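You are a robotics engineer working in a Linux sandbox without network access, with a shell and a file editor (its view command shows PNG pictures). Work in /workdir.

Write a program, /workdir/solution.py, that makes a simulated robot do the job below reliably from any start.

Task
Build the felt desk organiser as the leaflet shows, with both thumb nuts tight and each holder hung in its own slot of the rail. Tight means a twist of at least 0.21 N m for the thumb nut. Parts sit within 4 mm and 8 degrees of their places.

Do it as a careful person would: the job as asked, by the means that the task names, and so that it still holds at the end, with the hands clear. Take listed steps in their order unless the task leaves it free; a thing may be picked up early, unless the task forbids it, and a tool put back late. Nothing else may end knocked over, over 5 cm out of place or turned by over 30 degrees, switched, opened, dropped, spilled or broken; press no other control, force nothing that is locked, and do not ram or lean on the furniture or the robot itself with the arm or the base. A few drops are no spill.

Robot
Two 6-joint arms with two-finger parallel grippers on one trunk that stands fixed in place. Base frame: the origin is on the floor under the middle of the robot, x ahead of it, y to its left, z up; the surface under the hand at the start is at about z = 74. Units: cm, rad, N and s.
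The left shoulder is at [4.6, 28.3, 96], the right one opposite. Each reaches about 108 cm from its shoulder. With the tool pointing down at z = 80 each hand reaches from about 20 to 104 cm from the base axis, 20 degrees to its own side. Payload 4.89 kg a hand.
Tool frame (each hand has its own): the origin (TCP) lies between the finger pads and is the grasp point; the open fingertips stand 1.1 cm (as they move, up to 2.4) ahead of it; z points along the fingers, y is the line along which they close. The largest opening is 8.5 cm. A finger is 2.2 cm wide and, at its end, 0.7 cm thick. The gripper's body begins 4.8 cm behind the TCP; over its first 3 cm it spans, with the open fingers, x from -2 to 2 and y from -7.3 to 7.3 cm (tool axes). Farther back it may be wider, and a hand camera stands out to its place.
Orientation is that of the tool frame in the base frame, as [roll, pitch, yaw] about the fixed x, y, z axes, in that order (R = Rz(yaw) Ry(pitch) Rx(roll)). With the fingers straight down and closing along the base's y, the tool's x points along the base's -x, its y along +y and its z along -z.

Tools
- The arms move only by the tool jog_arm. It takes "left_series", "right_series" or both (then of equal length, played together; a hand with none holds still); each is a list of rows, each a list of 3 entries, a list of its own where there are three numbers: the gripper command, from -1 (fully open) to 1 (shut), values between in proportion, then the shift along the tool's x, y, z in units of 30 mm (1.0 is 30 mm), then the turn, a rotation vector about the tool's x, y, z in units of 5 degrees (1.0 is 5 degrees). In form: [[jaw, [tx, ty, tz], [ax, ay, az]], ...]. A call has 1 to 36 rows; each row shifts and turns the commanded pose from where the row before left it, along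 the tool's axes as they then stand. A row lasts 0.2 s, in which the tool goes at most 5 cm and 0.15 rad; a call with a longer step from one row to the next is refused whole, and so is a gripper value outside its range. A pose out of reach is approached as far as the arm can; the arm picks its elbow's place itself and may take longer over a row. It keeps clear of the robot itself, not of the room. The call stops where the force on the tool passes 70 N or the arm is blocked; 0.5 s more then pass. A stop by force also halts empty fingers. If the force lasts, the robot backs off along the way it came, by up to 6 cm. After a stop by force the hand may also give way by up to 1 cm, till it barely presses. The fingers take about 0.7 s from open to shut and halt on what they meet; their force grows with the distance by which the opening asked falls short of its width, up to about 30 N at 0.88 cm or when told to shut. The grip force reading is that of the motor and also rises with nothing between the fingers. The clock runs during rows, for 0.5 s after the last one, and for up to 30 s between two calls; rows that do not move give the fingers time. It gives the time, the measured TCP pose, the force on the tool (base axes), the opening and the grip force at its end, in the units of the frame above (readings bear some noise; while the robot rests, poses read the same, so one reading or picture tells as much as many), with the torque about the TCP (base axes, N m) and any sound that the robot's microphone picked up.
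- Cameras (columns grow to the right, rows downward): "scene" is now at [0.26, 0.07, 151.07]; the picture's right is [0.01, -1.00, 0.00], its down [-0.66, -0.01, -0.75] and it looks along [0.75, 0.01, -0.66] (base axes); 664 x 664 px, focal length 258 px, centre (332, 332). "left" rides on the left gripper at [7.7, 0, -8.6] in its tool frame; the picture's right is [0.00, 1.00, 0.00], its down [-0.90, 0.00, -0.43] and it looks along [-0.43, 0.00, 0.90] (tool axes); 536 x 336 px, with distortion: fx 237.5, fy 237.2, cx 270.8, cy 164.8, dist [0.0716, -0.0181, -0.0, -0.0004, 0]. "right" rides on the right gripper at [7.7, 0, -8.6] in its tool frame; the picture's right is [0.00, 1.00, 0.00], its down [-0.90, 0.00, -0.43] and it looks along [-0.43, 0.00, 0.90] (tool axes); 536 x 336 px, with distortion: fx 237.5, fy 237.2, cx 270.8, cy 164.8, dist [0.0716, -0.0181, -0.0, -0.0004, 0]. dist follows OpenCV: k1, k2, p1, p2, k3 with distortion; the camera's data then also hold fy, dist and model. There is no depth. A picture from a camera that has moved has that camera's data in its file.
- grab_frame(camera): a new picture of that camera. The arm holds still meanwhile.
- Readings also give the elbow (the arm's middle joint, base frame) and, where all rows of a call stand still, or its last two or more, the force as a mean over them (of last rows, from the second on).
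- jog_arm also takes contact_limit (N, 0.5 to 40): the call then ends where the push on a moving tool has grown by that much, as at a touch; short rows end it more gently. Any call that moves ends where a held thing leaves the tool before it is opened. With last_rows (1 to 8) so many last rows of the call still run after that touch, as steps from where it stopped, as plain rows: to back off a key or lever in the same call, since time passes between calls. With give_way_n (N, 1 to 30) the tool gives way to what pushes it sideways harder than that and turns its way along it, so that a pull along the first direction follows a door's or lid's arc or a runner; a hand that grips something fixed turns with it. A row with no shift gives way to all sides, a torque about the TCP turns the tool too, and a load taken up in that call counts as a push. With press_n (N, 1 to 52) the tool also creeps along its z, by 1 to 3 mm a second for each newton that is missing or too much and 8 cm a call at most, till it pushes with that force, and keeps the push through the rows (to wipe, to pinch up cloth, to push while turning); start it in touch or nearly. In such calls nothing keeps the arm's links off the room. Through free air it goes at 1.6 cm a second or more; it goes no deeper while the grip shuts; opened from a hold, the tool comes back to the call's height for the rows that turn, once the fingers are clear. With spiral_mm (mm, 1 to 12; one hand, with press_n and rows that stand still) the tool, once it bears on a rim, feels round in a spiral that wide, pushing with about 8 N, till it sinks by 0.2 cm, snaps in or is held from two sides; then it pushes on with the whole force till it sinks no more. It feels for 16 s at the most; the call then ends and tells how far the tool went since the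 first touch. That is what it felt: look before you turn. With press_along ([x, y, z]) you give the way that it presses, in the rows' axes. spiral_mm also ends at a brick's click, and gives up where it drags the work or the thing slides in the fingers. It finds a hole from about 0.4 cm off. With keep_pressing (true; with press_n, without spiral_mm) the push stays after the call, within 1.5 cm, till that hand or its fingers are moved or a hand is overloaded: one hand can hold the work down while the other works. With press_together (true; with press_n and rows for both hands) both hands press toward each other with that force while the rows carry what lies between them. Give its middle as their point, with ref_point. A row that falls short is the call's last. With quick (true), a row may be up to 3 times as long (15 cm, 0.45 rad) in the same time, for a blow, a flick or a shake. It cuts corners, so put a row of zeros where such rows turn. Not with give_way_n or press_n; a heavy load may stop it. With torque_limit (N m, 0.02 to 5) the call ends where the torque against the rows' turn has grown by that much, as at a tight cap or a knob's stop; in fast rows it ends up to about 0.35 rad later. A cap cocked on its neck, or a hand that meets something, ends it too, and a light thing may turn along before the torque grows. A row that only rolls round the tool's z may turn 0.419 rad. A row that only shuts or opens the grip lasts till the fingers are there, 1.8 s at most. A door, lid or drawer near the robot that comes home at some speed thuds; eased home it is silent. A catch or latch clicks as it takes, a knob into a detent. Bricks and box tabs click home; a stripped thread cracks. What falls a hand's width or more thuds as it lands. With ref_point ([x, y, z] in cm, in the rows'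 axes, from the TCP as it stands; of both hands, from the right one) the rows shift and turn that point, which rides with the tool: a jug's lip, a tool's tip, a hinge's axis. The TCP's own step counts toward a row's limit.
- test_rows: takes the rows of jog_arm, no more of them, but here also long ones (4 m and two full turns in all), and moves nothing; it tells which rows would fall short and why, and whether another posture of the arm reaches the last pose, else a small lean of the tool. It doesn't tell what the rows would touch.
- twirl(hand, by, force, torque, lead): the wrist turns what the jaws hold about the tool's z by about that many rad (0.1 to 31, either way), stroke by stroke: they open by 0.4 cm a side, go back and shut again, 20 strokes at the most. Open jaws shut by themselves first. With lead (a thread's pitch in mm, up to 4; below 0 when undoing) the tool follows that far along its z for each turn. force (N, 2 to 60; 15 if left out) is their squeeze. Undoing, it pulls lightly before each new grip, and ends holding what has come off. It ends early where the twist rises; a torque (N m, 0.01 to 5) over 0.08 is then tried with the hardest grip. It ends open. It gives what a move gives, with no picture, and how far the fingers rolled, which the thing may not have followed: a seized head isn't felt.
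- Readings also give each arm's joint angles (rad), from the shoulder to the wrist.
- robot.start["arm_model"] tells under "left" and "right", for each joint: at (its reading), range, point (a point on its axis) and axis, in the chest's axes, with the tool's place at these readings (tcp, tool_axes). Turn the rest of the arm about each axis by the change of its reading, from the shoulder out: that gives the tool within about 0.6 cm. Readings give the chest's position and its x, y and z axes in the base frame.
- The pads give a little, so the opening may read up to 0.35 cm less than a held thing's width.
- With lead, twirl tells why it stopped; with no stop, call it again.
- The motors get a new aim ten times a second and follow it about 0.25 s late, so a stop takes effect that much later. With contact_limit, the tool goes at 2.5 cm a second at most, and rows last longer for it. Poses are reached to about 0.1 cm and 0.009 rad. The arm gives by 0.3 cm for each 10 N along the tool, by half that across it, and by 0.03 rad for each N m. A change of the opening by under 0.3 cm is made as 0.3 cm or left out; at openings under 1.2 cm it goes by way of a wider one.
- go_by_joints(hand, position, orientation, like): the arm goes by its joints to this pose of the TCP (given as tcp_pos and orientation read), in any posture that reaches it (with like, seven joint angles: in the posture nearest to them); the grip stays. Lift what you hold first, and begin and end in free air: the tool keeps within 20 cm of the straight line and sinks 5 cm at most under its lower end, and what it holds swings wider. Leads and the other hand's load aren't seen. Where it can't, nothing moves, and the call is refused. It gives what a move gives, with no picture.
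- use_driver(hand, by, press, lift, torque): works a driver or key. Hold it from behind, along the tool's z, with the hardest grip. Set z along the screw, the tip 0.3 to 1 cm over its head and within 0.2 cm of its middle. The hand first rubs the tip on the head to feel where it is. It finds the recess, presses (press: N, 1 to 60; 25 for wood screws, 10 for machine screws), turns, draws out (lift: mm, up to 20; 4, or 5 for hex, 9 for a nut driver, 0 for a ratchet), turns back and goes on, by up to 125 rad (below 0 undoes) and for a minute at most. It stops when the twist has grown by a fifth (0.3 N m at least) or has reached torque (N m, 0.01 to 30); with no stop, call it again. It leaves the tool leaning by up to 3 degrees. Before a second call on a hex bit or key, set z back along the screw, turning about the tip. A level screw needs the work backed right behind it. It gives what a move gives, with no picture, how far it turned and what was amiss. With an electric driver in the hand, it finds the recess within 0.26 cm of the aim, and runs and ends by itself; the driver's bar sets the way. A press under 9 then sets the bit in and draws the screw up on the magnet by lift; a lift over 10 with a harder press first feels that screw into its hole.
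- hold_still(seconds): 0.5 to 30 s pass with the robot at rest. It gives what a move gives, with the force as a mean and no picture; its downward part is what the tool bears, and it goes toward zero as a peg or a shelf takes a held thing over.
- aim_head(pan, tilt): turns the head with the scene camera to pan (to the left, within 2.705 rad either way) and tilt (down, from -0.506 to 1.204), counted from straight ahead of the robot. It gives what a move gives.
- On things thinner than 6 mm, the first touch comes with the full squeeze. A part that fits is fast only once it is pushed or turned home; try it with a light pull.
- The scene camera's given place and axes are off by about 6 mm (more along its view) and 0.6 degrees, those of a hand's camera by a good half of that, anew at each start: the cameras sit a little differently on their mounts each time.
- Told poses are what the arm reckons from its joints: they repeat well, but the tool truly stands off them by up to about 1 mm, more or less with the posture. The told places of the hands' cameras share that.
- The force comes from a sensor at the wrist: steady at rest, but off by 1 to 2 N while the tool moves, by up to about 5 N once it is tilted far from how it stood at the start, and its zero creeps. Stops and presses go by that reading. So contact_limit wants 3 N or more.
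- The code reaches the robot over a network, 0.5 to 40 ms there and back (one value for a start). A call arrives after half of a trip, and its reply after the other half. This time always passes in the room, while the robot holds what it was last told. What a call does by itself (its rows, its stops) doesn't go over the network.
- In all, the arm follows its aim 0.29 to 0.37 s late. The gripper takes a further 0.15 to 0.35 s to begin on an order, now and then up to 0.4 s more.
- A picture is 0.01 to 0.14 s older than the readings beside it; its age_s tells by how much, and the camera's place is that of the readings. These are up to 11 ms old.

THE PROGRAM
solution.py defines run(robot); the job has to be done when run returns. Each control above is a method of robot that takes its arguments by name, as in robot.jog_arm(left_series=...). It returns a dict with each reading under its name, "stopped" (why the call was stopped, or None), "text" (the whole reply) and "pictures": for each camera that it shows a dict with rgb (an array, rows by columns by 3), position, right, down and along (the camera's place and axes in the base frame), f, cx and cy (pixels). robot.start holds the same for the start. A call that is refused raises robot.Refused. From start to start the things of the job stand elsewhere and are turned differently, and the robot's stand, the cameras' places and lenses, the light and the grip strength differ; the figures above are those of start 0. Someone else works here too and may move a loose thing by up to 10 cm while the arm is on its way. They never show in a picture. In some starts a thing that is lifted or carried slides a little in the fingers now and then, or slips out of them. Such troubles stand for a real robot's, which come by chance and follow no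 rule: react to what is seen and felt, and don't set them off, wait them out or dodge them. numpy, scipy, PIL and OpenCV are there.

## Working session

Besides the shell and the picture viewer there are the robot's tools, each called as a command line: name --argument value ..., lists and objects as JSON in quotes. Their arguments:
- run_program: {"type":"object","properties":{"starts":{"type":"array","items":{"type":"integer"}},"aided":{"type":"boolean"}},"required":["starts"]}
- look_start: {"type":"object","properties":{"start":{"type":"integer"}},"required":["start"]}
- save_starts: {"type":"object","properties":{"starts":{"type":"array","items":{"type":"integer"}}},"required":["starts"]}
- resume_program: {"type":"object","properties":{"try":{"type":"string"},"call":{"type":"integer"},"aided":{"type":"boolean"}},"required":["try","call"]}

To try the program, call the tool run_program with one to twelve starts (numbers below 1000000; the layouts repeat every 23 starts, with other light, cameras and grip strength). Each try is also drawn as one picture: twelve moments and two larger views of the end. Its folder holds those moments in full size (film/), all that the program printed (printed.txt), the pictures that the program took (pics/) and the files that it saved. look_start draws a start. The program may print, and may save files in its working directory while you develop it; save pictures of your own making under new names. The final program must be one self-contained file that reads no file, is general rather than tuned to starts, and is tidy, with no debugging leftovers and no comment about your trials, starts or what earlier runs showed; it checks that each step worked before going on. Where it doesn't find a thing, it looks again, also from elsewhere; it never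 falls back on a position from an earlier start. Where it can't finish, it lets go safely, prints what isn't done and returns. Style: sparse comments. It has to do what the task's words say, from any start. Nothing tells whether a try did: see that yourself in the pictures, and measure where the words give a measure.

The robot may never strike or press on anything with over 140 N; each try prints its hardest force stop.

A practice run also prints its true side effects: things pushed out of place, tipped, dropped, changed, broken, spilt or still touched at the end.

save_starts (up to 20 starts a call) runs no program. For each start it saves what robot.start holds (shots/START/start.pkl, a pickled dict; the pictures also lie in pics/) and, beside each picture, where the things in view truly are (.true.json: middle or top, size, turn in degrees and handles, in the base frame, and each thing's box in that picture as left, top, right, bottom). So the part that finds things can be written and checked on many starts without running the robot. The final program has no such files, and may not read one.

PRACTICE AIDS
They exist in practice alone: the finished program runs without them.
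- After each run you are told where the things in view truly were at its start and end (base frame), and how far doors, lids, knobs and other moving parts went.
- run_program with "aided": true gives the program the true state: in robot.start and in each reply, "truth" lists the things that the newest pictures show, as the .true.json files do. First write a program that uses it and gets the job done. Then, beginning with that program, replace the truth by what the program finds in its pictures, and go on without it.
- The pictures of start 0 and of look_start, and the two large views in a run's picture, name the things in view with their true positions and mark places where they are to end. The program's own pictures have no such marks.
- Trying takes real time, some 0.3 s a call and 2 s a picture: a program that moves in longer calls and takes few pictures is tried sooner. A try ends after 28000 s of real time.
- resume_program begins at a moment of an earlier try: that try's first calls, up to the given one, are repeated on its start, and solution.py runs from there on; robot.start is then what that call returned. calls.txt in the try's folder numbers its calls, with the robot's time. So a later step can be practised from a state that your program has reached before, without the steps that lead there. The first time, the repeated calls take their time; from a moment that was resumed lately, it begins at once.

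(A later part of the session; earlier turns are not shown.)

run_program --starts '[0]' --aided true

```text
start 0: the program ran to its end; ended at 173 s after 141 calls; force stops 0; side effects: none; picture: runs/004_start0/film.png
truly, at the start (base frame, cm): organiser base middle [88.2, -3.3, 83.0], turned -99.0 degrees; grooved post middle [94.9, -28.8, 83.4], turned -97.0 degrees; grooved post middle [94.1, -35.3, 83.4], turned -97.0 degrees; wide felt panel middle [87.8, 37.0, 78.4], turned 3.0 degrees; narrow felt panel middle [88.0, 32.6, 77.3], turned 3.0 degrees; slotted rail middle [88.2, 27.7, 76.0], turned 3.0 degrees; top bar middle [78.8, 20.4, 74.5], turned 0.0 degrees; pen cup middle [77.5, -34.7, 77.7], turned -103.0 degrees; clip dish middle [70.0, 12.1, 75.6], turned 168.0 degrees; marker pocket middle [67.9, -16.9, 76.7], turned 174.0 degrees; cable hook middle [69.3, 3.2, 76.5], turned -14.0 degrees; thumb nut middle [63.9, -31.2, 74.8], turned 176.0 degrees; thumb nut middle [73.2, -5.2, 74.8], turned 82.0 degrees; peg holder middle [94.5, -31.9, 76.0], turned -97.0 degrees; slotted holder middle [88.0, 32.6, 75.1], turned -87.0 degrees
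truly, at the end (base frame, cm): organiser base middle [88.2, -3.3, 83.0], turned -99.0 degrees; grooved post middle [94.9, -28.8, 83.4], turned -97.0 degrees; grooved post middle [94.1, -35.3, 83.4], turned -97.0 degrees; wide felt panel middle [87.8, 37.0, 78.4], turned 3.0 degrees; narrow felt panel middle [88.0, 32.6, 77.3], turned 3.0 degrees; slotted rail middle [88.2, 27.7, 76.0], turned 3.0 degrees; top bar middle [78.8, 20.4, 74.5], turned 0.0 degrees; pen cup middle [77.5, -34.7, 77.7], turned -103.0 degrees; clip dish middle [70.0, 12.1, 75.6], turned 168.0 degrees; marker pocket middle [67.9, -16.9, 76.7], turned 174.0 degrees; cable hook middle [69.3, 3.2, 76.5], turned -14.0 degrees; thumb nut middle [63.9, -31.2, 74.8], turned 176.0 degrees; thumb nut middle [73.2, -5.2, 74.8], turned 82.0 degrees; slotted holder middle [88.0, 32.6, 75.1], turned -87.0 degrees
. 0. 0.] F [0.6, 0.3, -1.7] t 145.2
right go [ 96.21 -32.21 100.  ] err [-4.48 -0.73 -0.11] [-0.023 -0.04  -0.26 ] F [0.0, 1.0, -0.7] t 147.4
right go [ 96.21 -32.21  95.8 ] err [-4.35 -0.71  3.82] [-0.022 -0.04  -0.246] F [-0.2, 0.0, -0.4] t 148.3
view [94.5, -32, 91] -7 45 15 ik [ 7.292e+01  1.000e+00  9.000e-02 -3.000e-02] tcp [ 94.  -31.9  96.1]
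right go [ 91.86 -32.92 100.  ] err [-0.03 -0.02  0.06] [ 0.001 -0.001  0.001] F [0.9, -0.2, -0.7] t 150.1
right go [ 94.03 -31.94 100.  ] err [ 0.09  0.01 -0.02] [0.004 0.001 0.001] F [0.1, 1.1, -0.7] t 152.5
right go [ 94.03 -31.94  96.08] err [-0.02  0.05  0.04] [-0.005  0.001  0.002] F [0.4, 1.4, -0.5] t 153.4
view [94.5, -32, 80] -7 35 22 ik [ 6.143e+01  1.000e+00  9.000e-02 -2.000e-02] tcp [ 87.5 -31.1  88.9]
right go [ 94.01 -31.89 100.  ] err [ 0.02 -0.04 -0.1 ] [ 0.     0.002 -0.   ] F [-0.3, 0.5, -0.8] t 154.2
right go [ 87.47 -31.14 100.  ] err [-0.03  0.02  0.06] [ 0.001 -0.005  0.002] F [-0.7, 0.6, -1.2] t 155.3
right go [ 87.47 -31.14  88.94] err [-0.03  0.05 -0.02] [ 0.    -0.002 -0.006] F [0.2, 1.3, -1.1] t 156.6
view [94.5, -32, 86] 50 40 22 ik [69.91  0.93 -1.04 -0.2 ] tcp [ 90.5 -36.8  95.5]
right go [ 87.44 -31.09 100.  ] err [ 0.06 -0.04 -0.04] [-0.     0.002 -0.   ] F [0.1, 1.1, -1.6] t 157.9
right go [ 90.47 -36.81 100.  ] err [0.02 0.02 0.02] [ 0.006 -0.001  0.003] F [-0.6, 0.9, -0.6] t 160.2
right go [ 90.47 -36.81  95.52] err [ 0.02 -0.04 -0.02] [-0.002 -0.     0.004] F [0.4, 0.0, -1.2] t 161.2
view [86, -18, 75] -9 80 32 ik [82.6   1.    0.26  0.11] tcp [ 85.6 -17.9  96.2]
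right go [ 90.49 -36.85 102.  ] err [-0.04 -0.04 -0.01] [-0.002  0.004 -0.002] F [-0.2, 0.0, -1.9] t 162.3
right go [ 85.59 -17.93 102.  ] err [ 0.85 -3.27 -0.06] [ 0.044 -0.12   0.17 ] F [0.4, -0.3, -0.6] t 164.8
right go [ 85.59 -17.93  96.18] err [ 0.23 -1.66  2.83] [ 0.026 -0.066  0.082] F [0.9, -0.5, -0.6] t 165.8
view [86, -18, 77] 10 45 21 ik [ 6.095e+01  1.000e+00 -5.000e-02  1.200e-01] tcp [ 81.4 -18.8  86.3]
right go [ 85.82 -19.59 102.  ] err [-0.21 -0.11 -2.07] [-0.001 -0.009  0.   ] F [0.1, 0.0, 0.0] t 166.7
right go [ 81.36 -18.82 102.  ] err [ 0.   -0.    0.06] [0.001 0.001 0.003] F [0.3, 0.0, -1.3] t 168.5
right go [ 81.36 -18.82  86.32] err [-0.01  0.01 -0.08] [0.003 0.003 0.003] F [-0.2, 1.4, -0.6] t 170.0
right go [ 65 -25 100] err [-0.01  0.08  0.06] [-0.002 -0.004 -0.005] F [-0.3, 1.3, -0.9] t 171.8
right go [ 60 -30 108] err [-0.03  0.09  0.09] [-0.002 -0.003  0.002] F [0.3, 1.0, -0.6] t 173.1
```

```bash
cd /workdir; head -c 700 runs/004_start0/printed.txt; echo; ls runs/004_start0/pics/*.png | xargs -n1 basename | tr '\n' ' '
cat > tools/crop.py <<'E'
import sys
from PIL import Image, ImageDraw
import numpy as np
# crop.py out cols scale w h gamma files...   centre crop, rotated 180
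out,cols,sc,w,h,g=sys.argv[1],int(sys.argv[2]),float(sys.argv[3]),int(sys.argv[4]),int(sys.argv[5]),float(sys.argv[6]); fs=sys.argv[7:]
W,H=int(w*sc),int(h*sc)
M=Image.new('RGB',(W*cols,H*((len(fs)+cols-1)//cols)))
for k,f in enumerate(fs):
    cx,cy=271,165
    if '@' in f: f,c=f.split('@'); cx,cy=map(int,c.split(','))
    i=Image.open(f).convert('RGB').crop((cx-w//2,cy-h//2,cx+w//2,cy+h//2)).rotate(180).resize((W,H),Image.BICUBIC)
    i=Image.fromarray((255*(np.asarray(i)/255.)**g).astype('uint8'))
    ImageDraw.Draw(i).text((4,4),f.split('/')[-1],fill=(255,255,0))
    M.paste(i,((k%cols)*W,(k//cols)*H))
M.save(out)
E
P=runs/004_start0/pics; python3 tools/crop.py view/a.png 4 3 150 150 0.7 $(ls $P/*_left.png | sed -n 2,9p) $(ls $P/*_right.png | sed -n 2,9p)
```

```text
[{'name': 'organiser base', 'centre': [88.2, -3.3, 83.0], 'size': [34.5, 10.0, 18.1], 'yaw': -99.0, 'tilt': 0, 'foot_top_z': [74.0, 92.1]}, {'name': 'grooved post', 'centre': [94.9, -28.8, 83.4], 'size': [2.8, 2.2, 15.3], 'yaw': -97.0, 'tilt': 0, 'foot_top_z': [75.8, 91.1]}]
right go [ 60 -45 108] err [0.04 0.   0.07] [ 0.004 -0.002 -0.002] F [0.5, 0.6, -0.4] t 1.7
view [70, 12.1, 76] 0 90 15.5 ik [73.87  1.   -0.19 -0.21] tcp [73.3 12.1 80.4]
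left go [ 60.6   22.91 105.97] err [0.   0.01 0.  ] [0. 0. 0.] F [-0.1, 0.2, -0.3] t 2.6
left go [73.26 12.1  88.  ] err [-0.01  0.01 -0.05] [-0.     0.003  0.006] F [1.4, 1.4, 0.6] t 4.8
left go [73.26 12.1  80.43] err [0.   0.05 0.01] [ 0.001  0.002 
000_left.png 000_right.png 000_scene.png 006_left.png 010_left.png 015_left.png 021_left.png 026_left.png 030_left.png 035_left.png 041_left.png 045_left.png 050_left.png 055_left.png 059_left.png 064_left.png 069_left.png 074_left.png 078_left.png 084_left.png 088_left.png 093_left.png 098_left.png 105_right.png 110_right.png 115_right.png 119_right.png 124_right.png 129_right.png 134_right.png 139_right.png 143_right.png 148_right.png 152_right.png 157_right.png 161_right.png 166_right.png 
```

View /workdir/view/a.png

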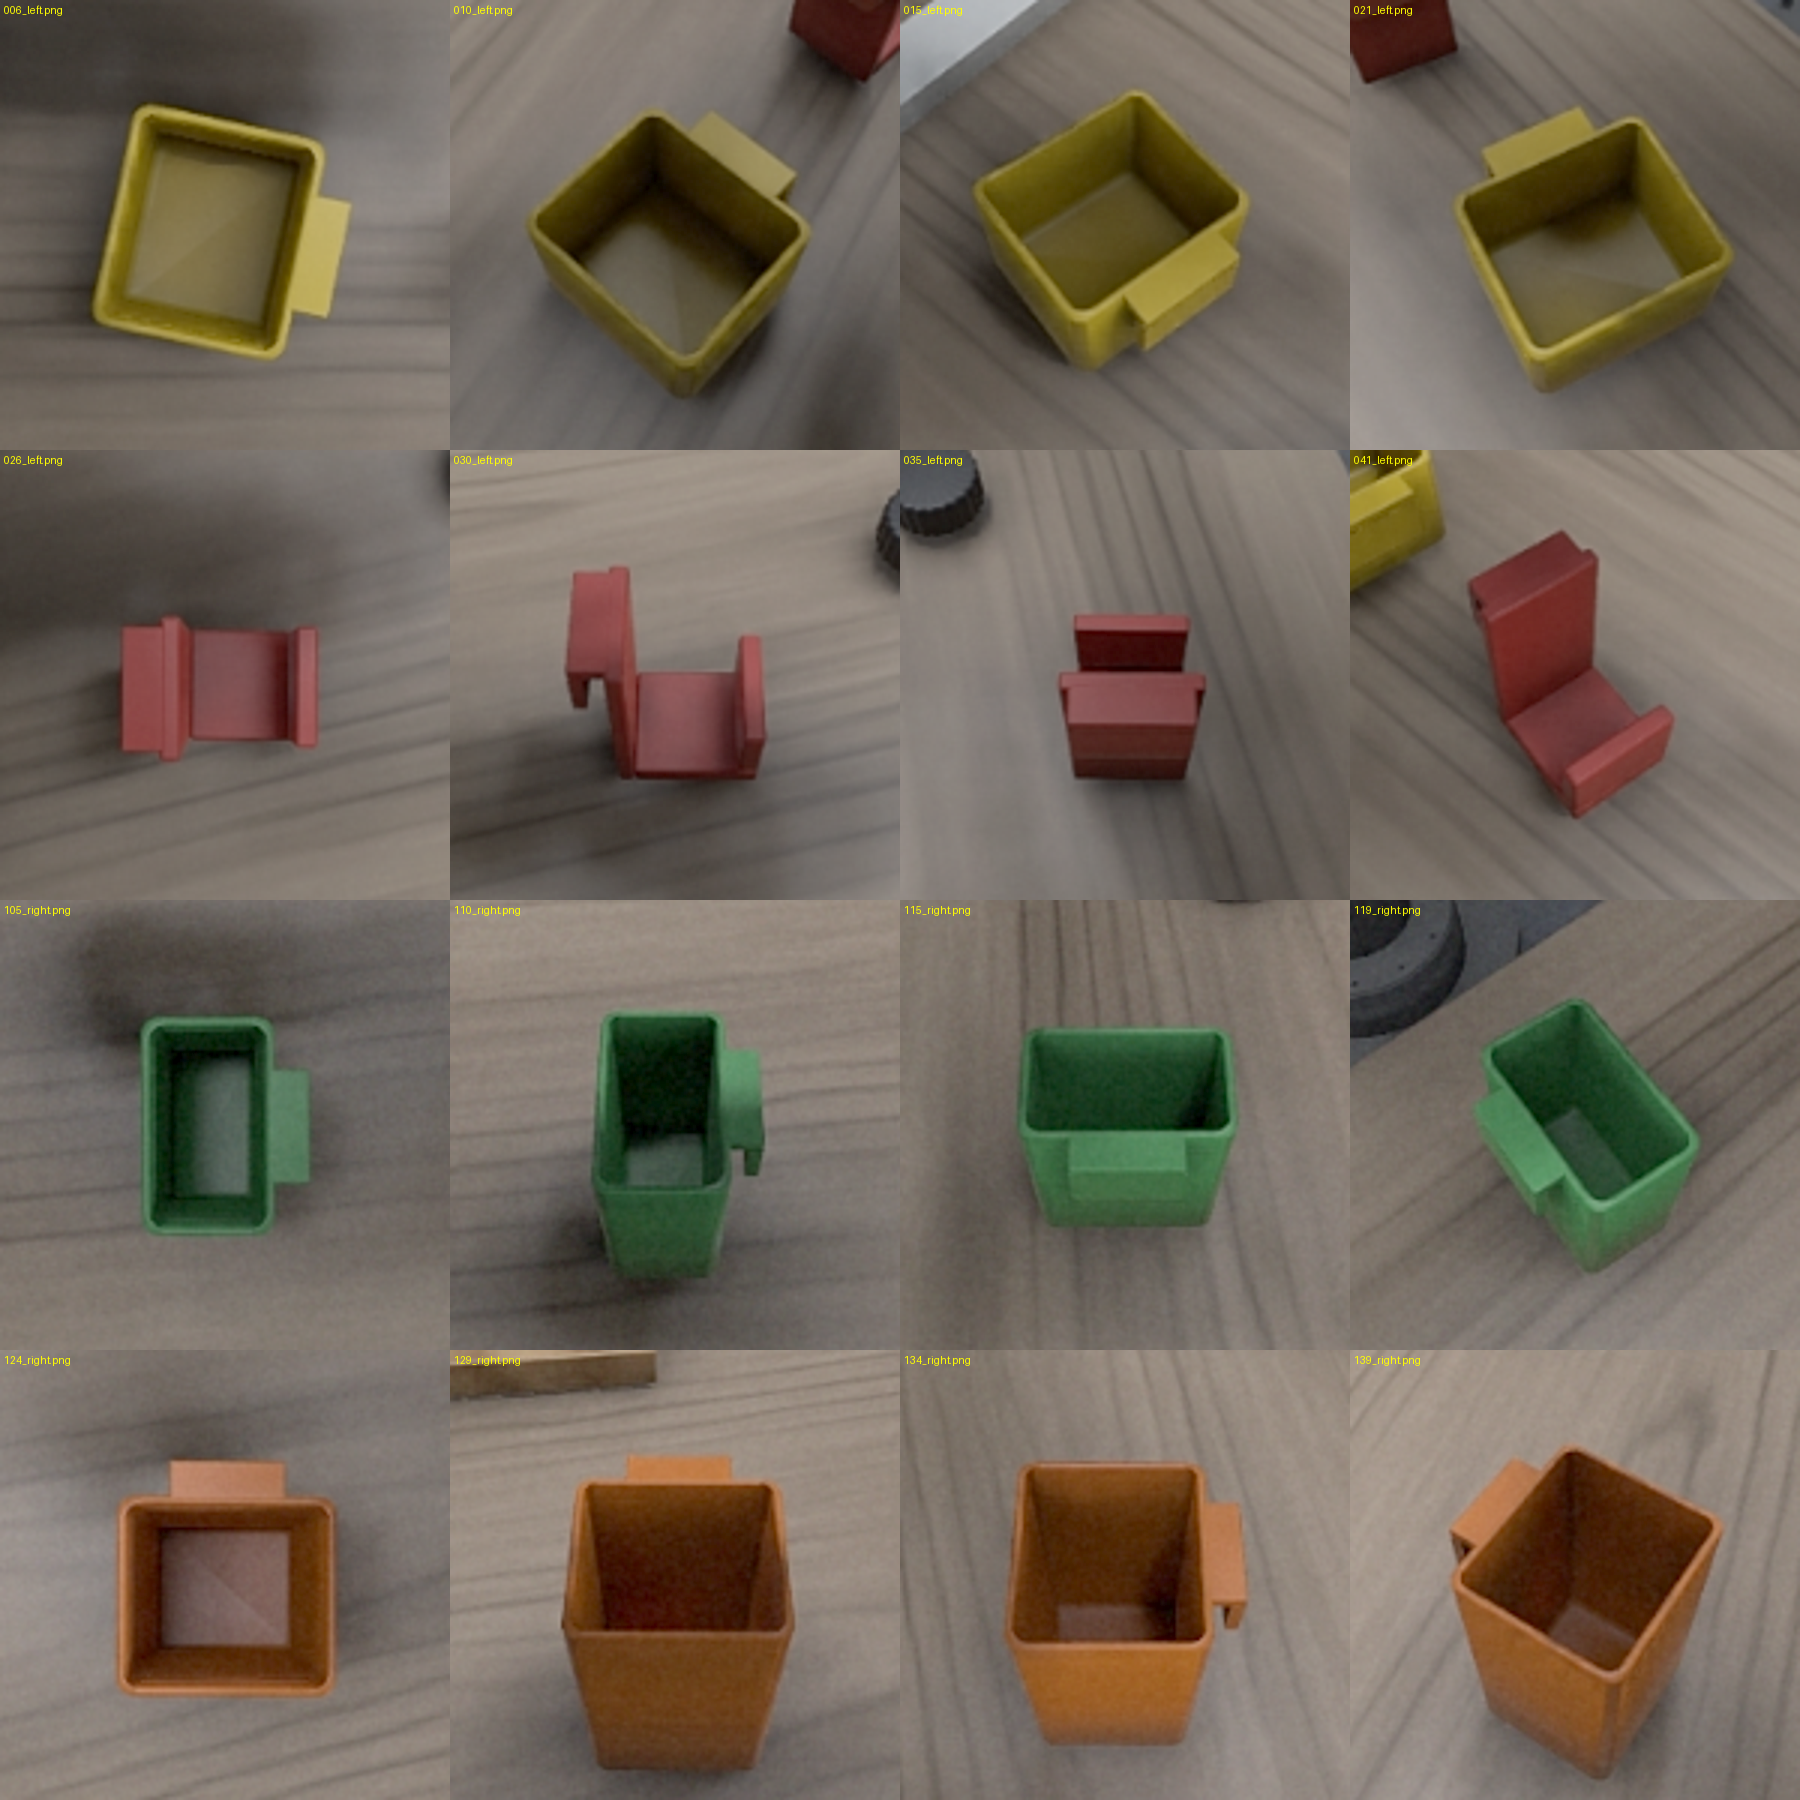

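```bash
cd /workdir; P=runs/004_start0/pics; python3 tools/crop.py view/a.png 3 2.2 290 220 0.7 $(ls $P/*_left.png | sed -n '10,11p;13,18p') $P/093_left.png;  python3 tools/crop.py view/b.png 3 2.2 290 220 0.7 $P/088_left.png $P/098_left.png  $(ls $P/*_right.png | sed -n '10,13p')
```

```text
(no output)
```

View /workdir/view/a.png

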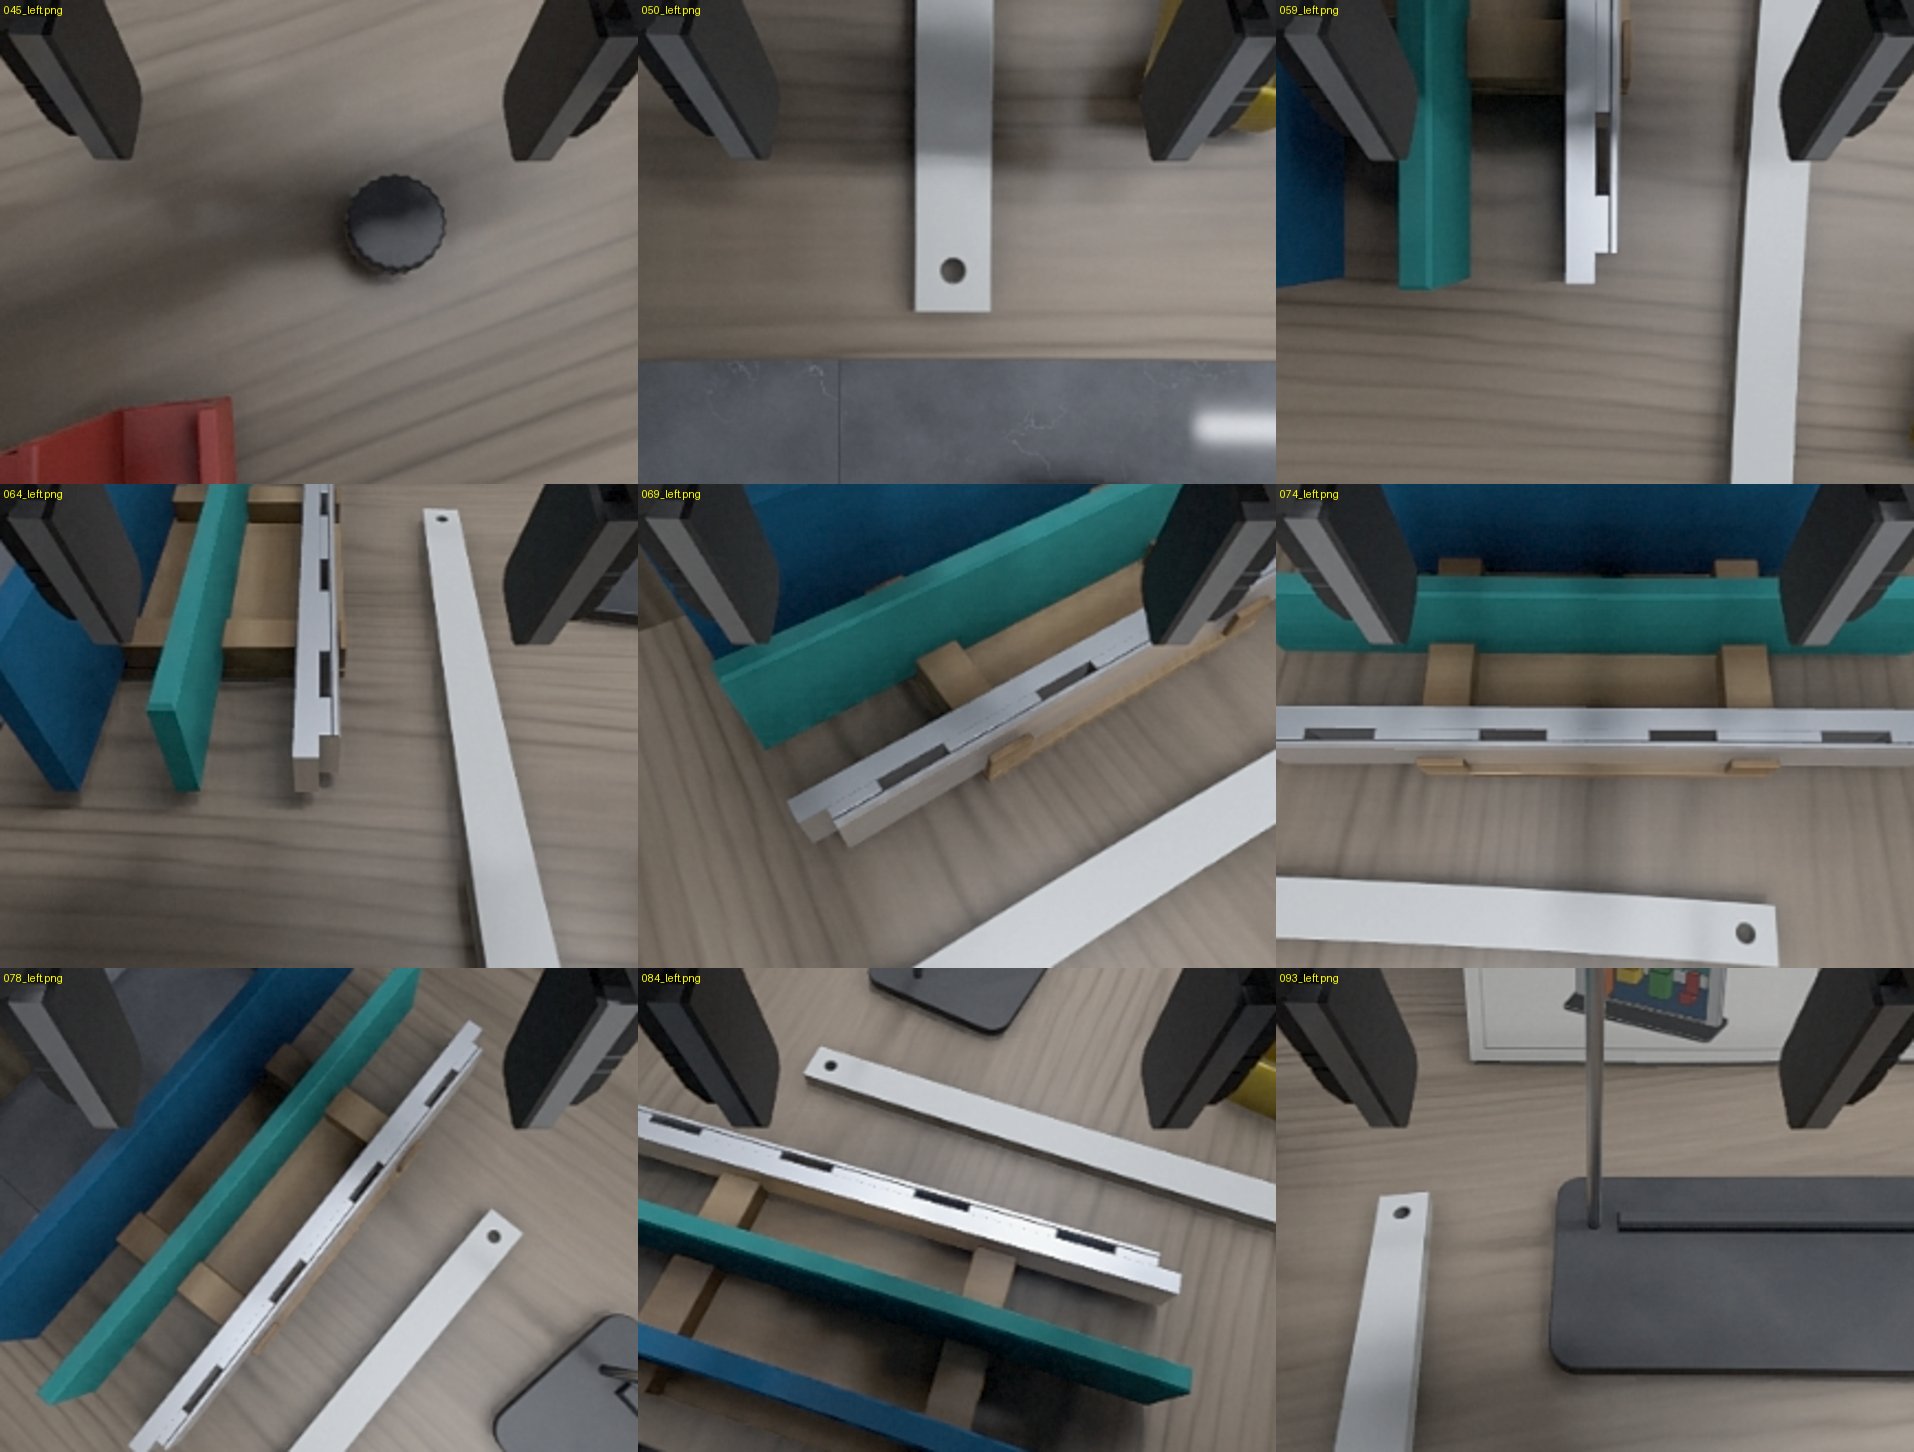

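View /workdir/view/b.png

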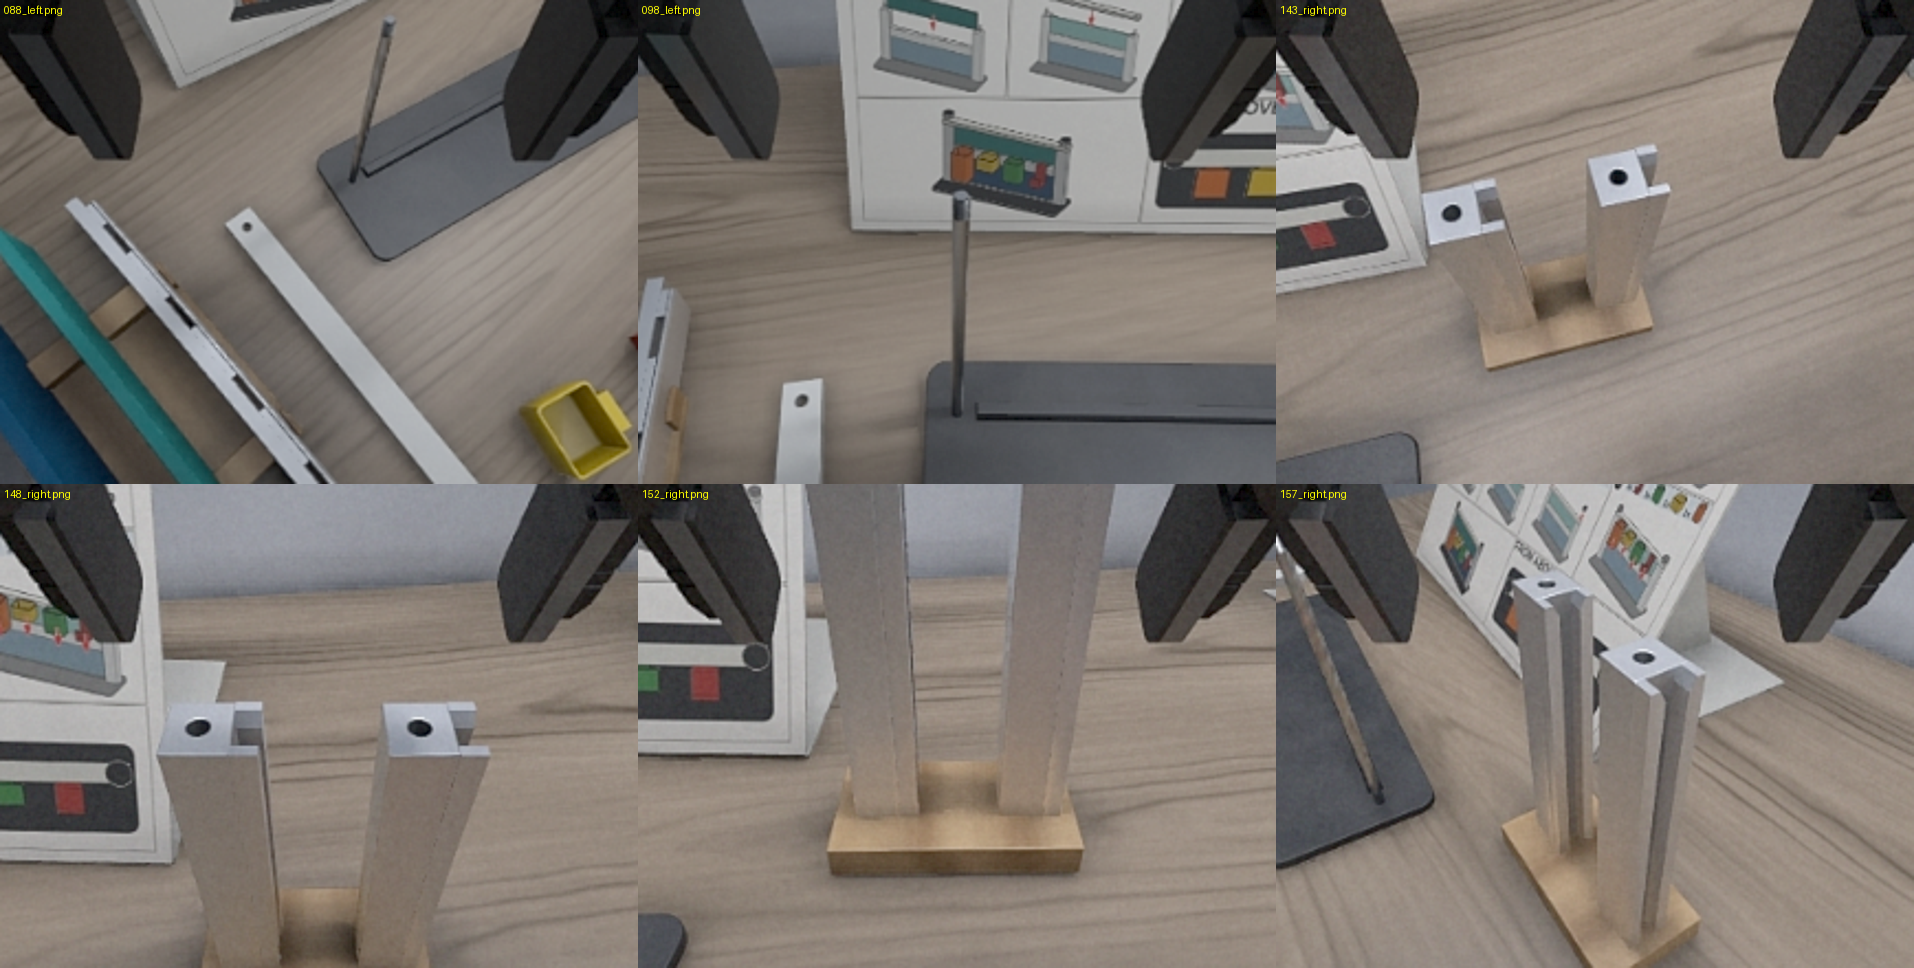

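```bash
cd /workdir; cat > dev/dv.py <<'E'
import numpy as np, cv2, json, glob, os
from scipy.spatial.transform import Rotation as Rot
def load(f):
    d=json.load(open(f.replace('.png','.json')))
    d={k:(np.array(v,float) if isinstance(v,list) else v) for k,v in d.items()}
    d['rgb']=cv2.imread(f)[:,:,::-1].copy(); d['file']=f
    return d
E
cat > dev/ba.py <<'E'
import sys; sys.path.insert(0,'/workdir/dev')
from dv import *
from scipy.optimize import least_squares
def ba(files):
    V=[load(f) for f in files]
    sift=cv2.SIFT_create(contrastThreshold=0.012)
    for v in V:
        g=cv2.cvtColor(v['rgb'],cv2.COLOR_RGB2GRAY); g=cv2.resize(g,None,fx=1,fy=1)
        kp,de=sift.detectAndCompute(g,None)
        uv=np.array([k.pt for k in kp])-0.25
        K=np.array([[v['f'],0,v['cx']],[0,v['fy'],v['cy']],[0,0,1]])
        v['n']=cv2.undistortPoints(uv.reshape(-1,1,2)+OFF,K,v['dist']).reshape(-1,2); v['de']=de; v['uv']=uv
        u,s,vt=np.linalg.svd(np.array([v['right'],v['down'],v['along']]).T); v['R']=u@vt
    M=[]
    bf=cv2.BFMatcher()
    for i,a in enumerate(V):
        for j,b in enumerate(V[:i]):
            for m,m2 in bf.knnMatch(a['de'],b['de'],k=2):
                if m.distance<0.72*m2.distance and np.linalg.norm(a['uv'][m.queryIdx]-b['uv'][m.trainIdx])>3:
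                    M.append([i,j,*a['n'][m.queryIdx],*b['n'][m.trainIdx]])
    M=np.array(M); I=M[:,0].astype(int);J=M[:,1].astype(int)
    Rs=np.array([v['R'] for v in V]);Ps=np.array([v['position'] for v in V])
    def tri(x):
        R=Rs@Rot.from_rotvec(x[3:6]).as_matrix(); P=Ps+Rs@x[:3]
        d1=np.einsum('nij,nj->ni',R[I],np.c_[M[:,2:4],np.ones(len(M))]);d2=np.einsum('nij,nj->ni',R[J],np.c_[M[:,4:6],np.ones(len(M))])
        n=np.cross(d1,d2); nn=np.linalg.norm(n,axis=1); b=P[J]-P[I]
        t1=np.einsum('ni,ni->n',np.cross(b,d2),n)/nn**2; t2=np.einsum('ni,ni->n',np.cross(b,d1),n)/nn**2
        e=np.einsum('ni,ni->n',b,n)/nn
        X=(P[I]+t1[:,None]*d1+P[J]+t2[:,None]*d2)/2
        return e/np.hypot(t1,t2)*237,X,t1,t2,nn
    e,X,t1,t2,nn=tri(np.zeros(6))
    ok=(abs(e)<8)&(t1>8)&(t2>8)&(t1<60)&(t2<60)&(nn>0.15)&(X[:,2]>72)
    r=least_squares(lambda x:np.r_[tri(x)[0][ok],x[:3]/0.5,x[3:]/0.01],np.zeros(6),loss='cauchy',f_scale=0.5,x_scale=[1,1,1,.03,.03,.03])
    e,X,*_=tri(r.x)
    print(len(M),ok.sum(),'calib',r.x[:3].round(3),np.degrees(r.x[3:]).round(3),'med',np.median(abs(e[ok])).round(3),'sd',np.sqrt(np.diag(np.linalg.inv(r.jac.T@r.jac))).round(4))
    k=ok&(abs(e)<1)&(abs(X[:,2]-74)<0.4); print('table z',np.median(X[k,2]),k.sum())
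    return r.x
if __name__=='__main__':
  for OFF in (0,0.5):
    for c in ('left','right'):
        fs=sorted(glob.glob(f'{sys.argv[1]}/pics/*_{c}.png'))
        ba(fs)
E
python3 dev/ba.py runs/004_start0
```

```text
5688 1012 calib [ 0.111  0.21  -0.158] [ 0.173 -0.084 -0.327] med 0.511 sd [0.0291 0.0337 0.0477 0.0012 0.001  0.0008]
table z 73.98452904861047 231
2982 699 calib [ 0.13   0.111 -0.32 ] [ 0.067 -0.243  0.027] med 0.422 sd [0.053  0.062  0.0543 0.0015 0.0016 0.0011]
table z 73.95296134345585 149
5688 1010 calib [ 0.101  0.202 -0.164] [ 0.25  -0.163 -0.313] med 0.51 sd [0.0296 0.0334 0.0457 0.0012 0.001  0.0008]
table z 73.99820090817082 228
2982 696 calib [ 0.068  0.087 -0.311] [ 0.111 -0.263  0.052] med 0.43 sd [0.0601 0.0608 0.0518 0.0014 0.0016 0.0011]
table z 73.93134920473085 152
```

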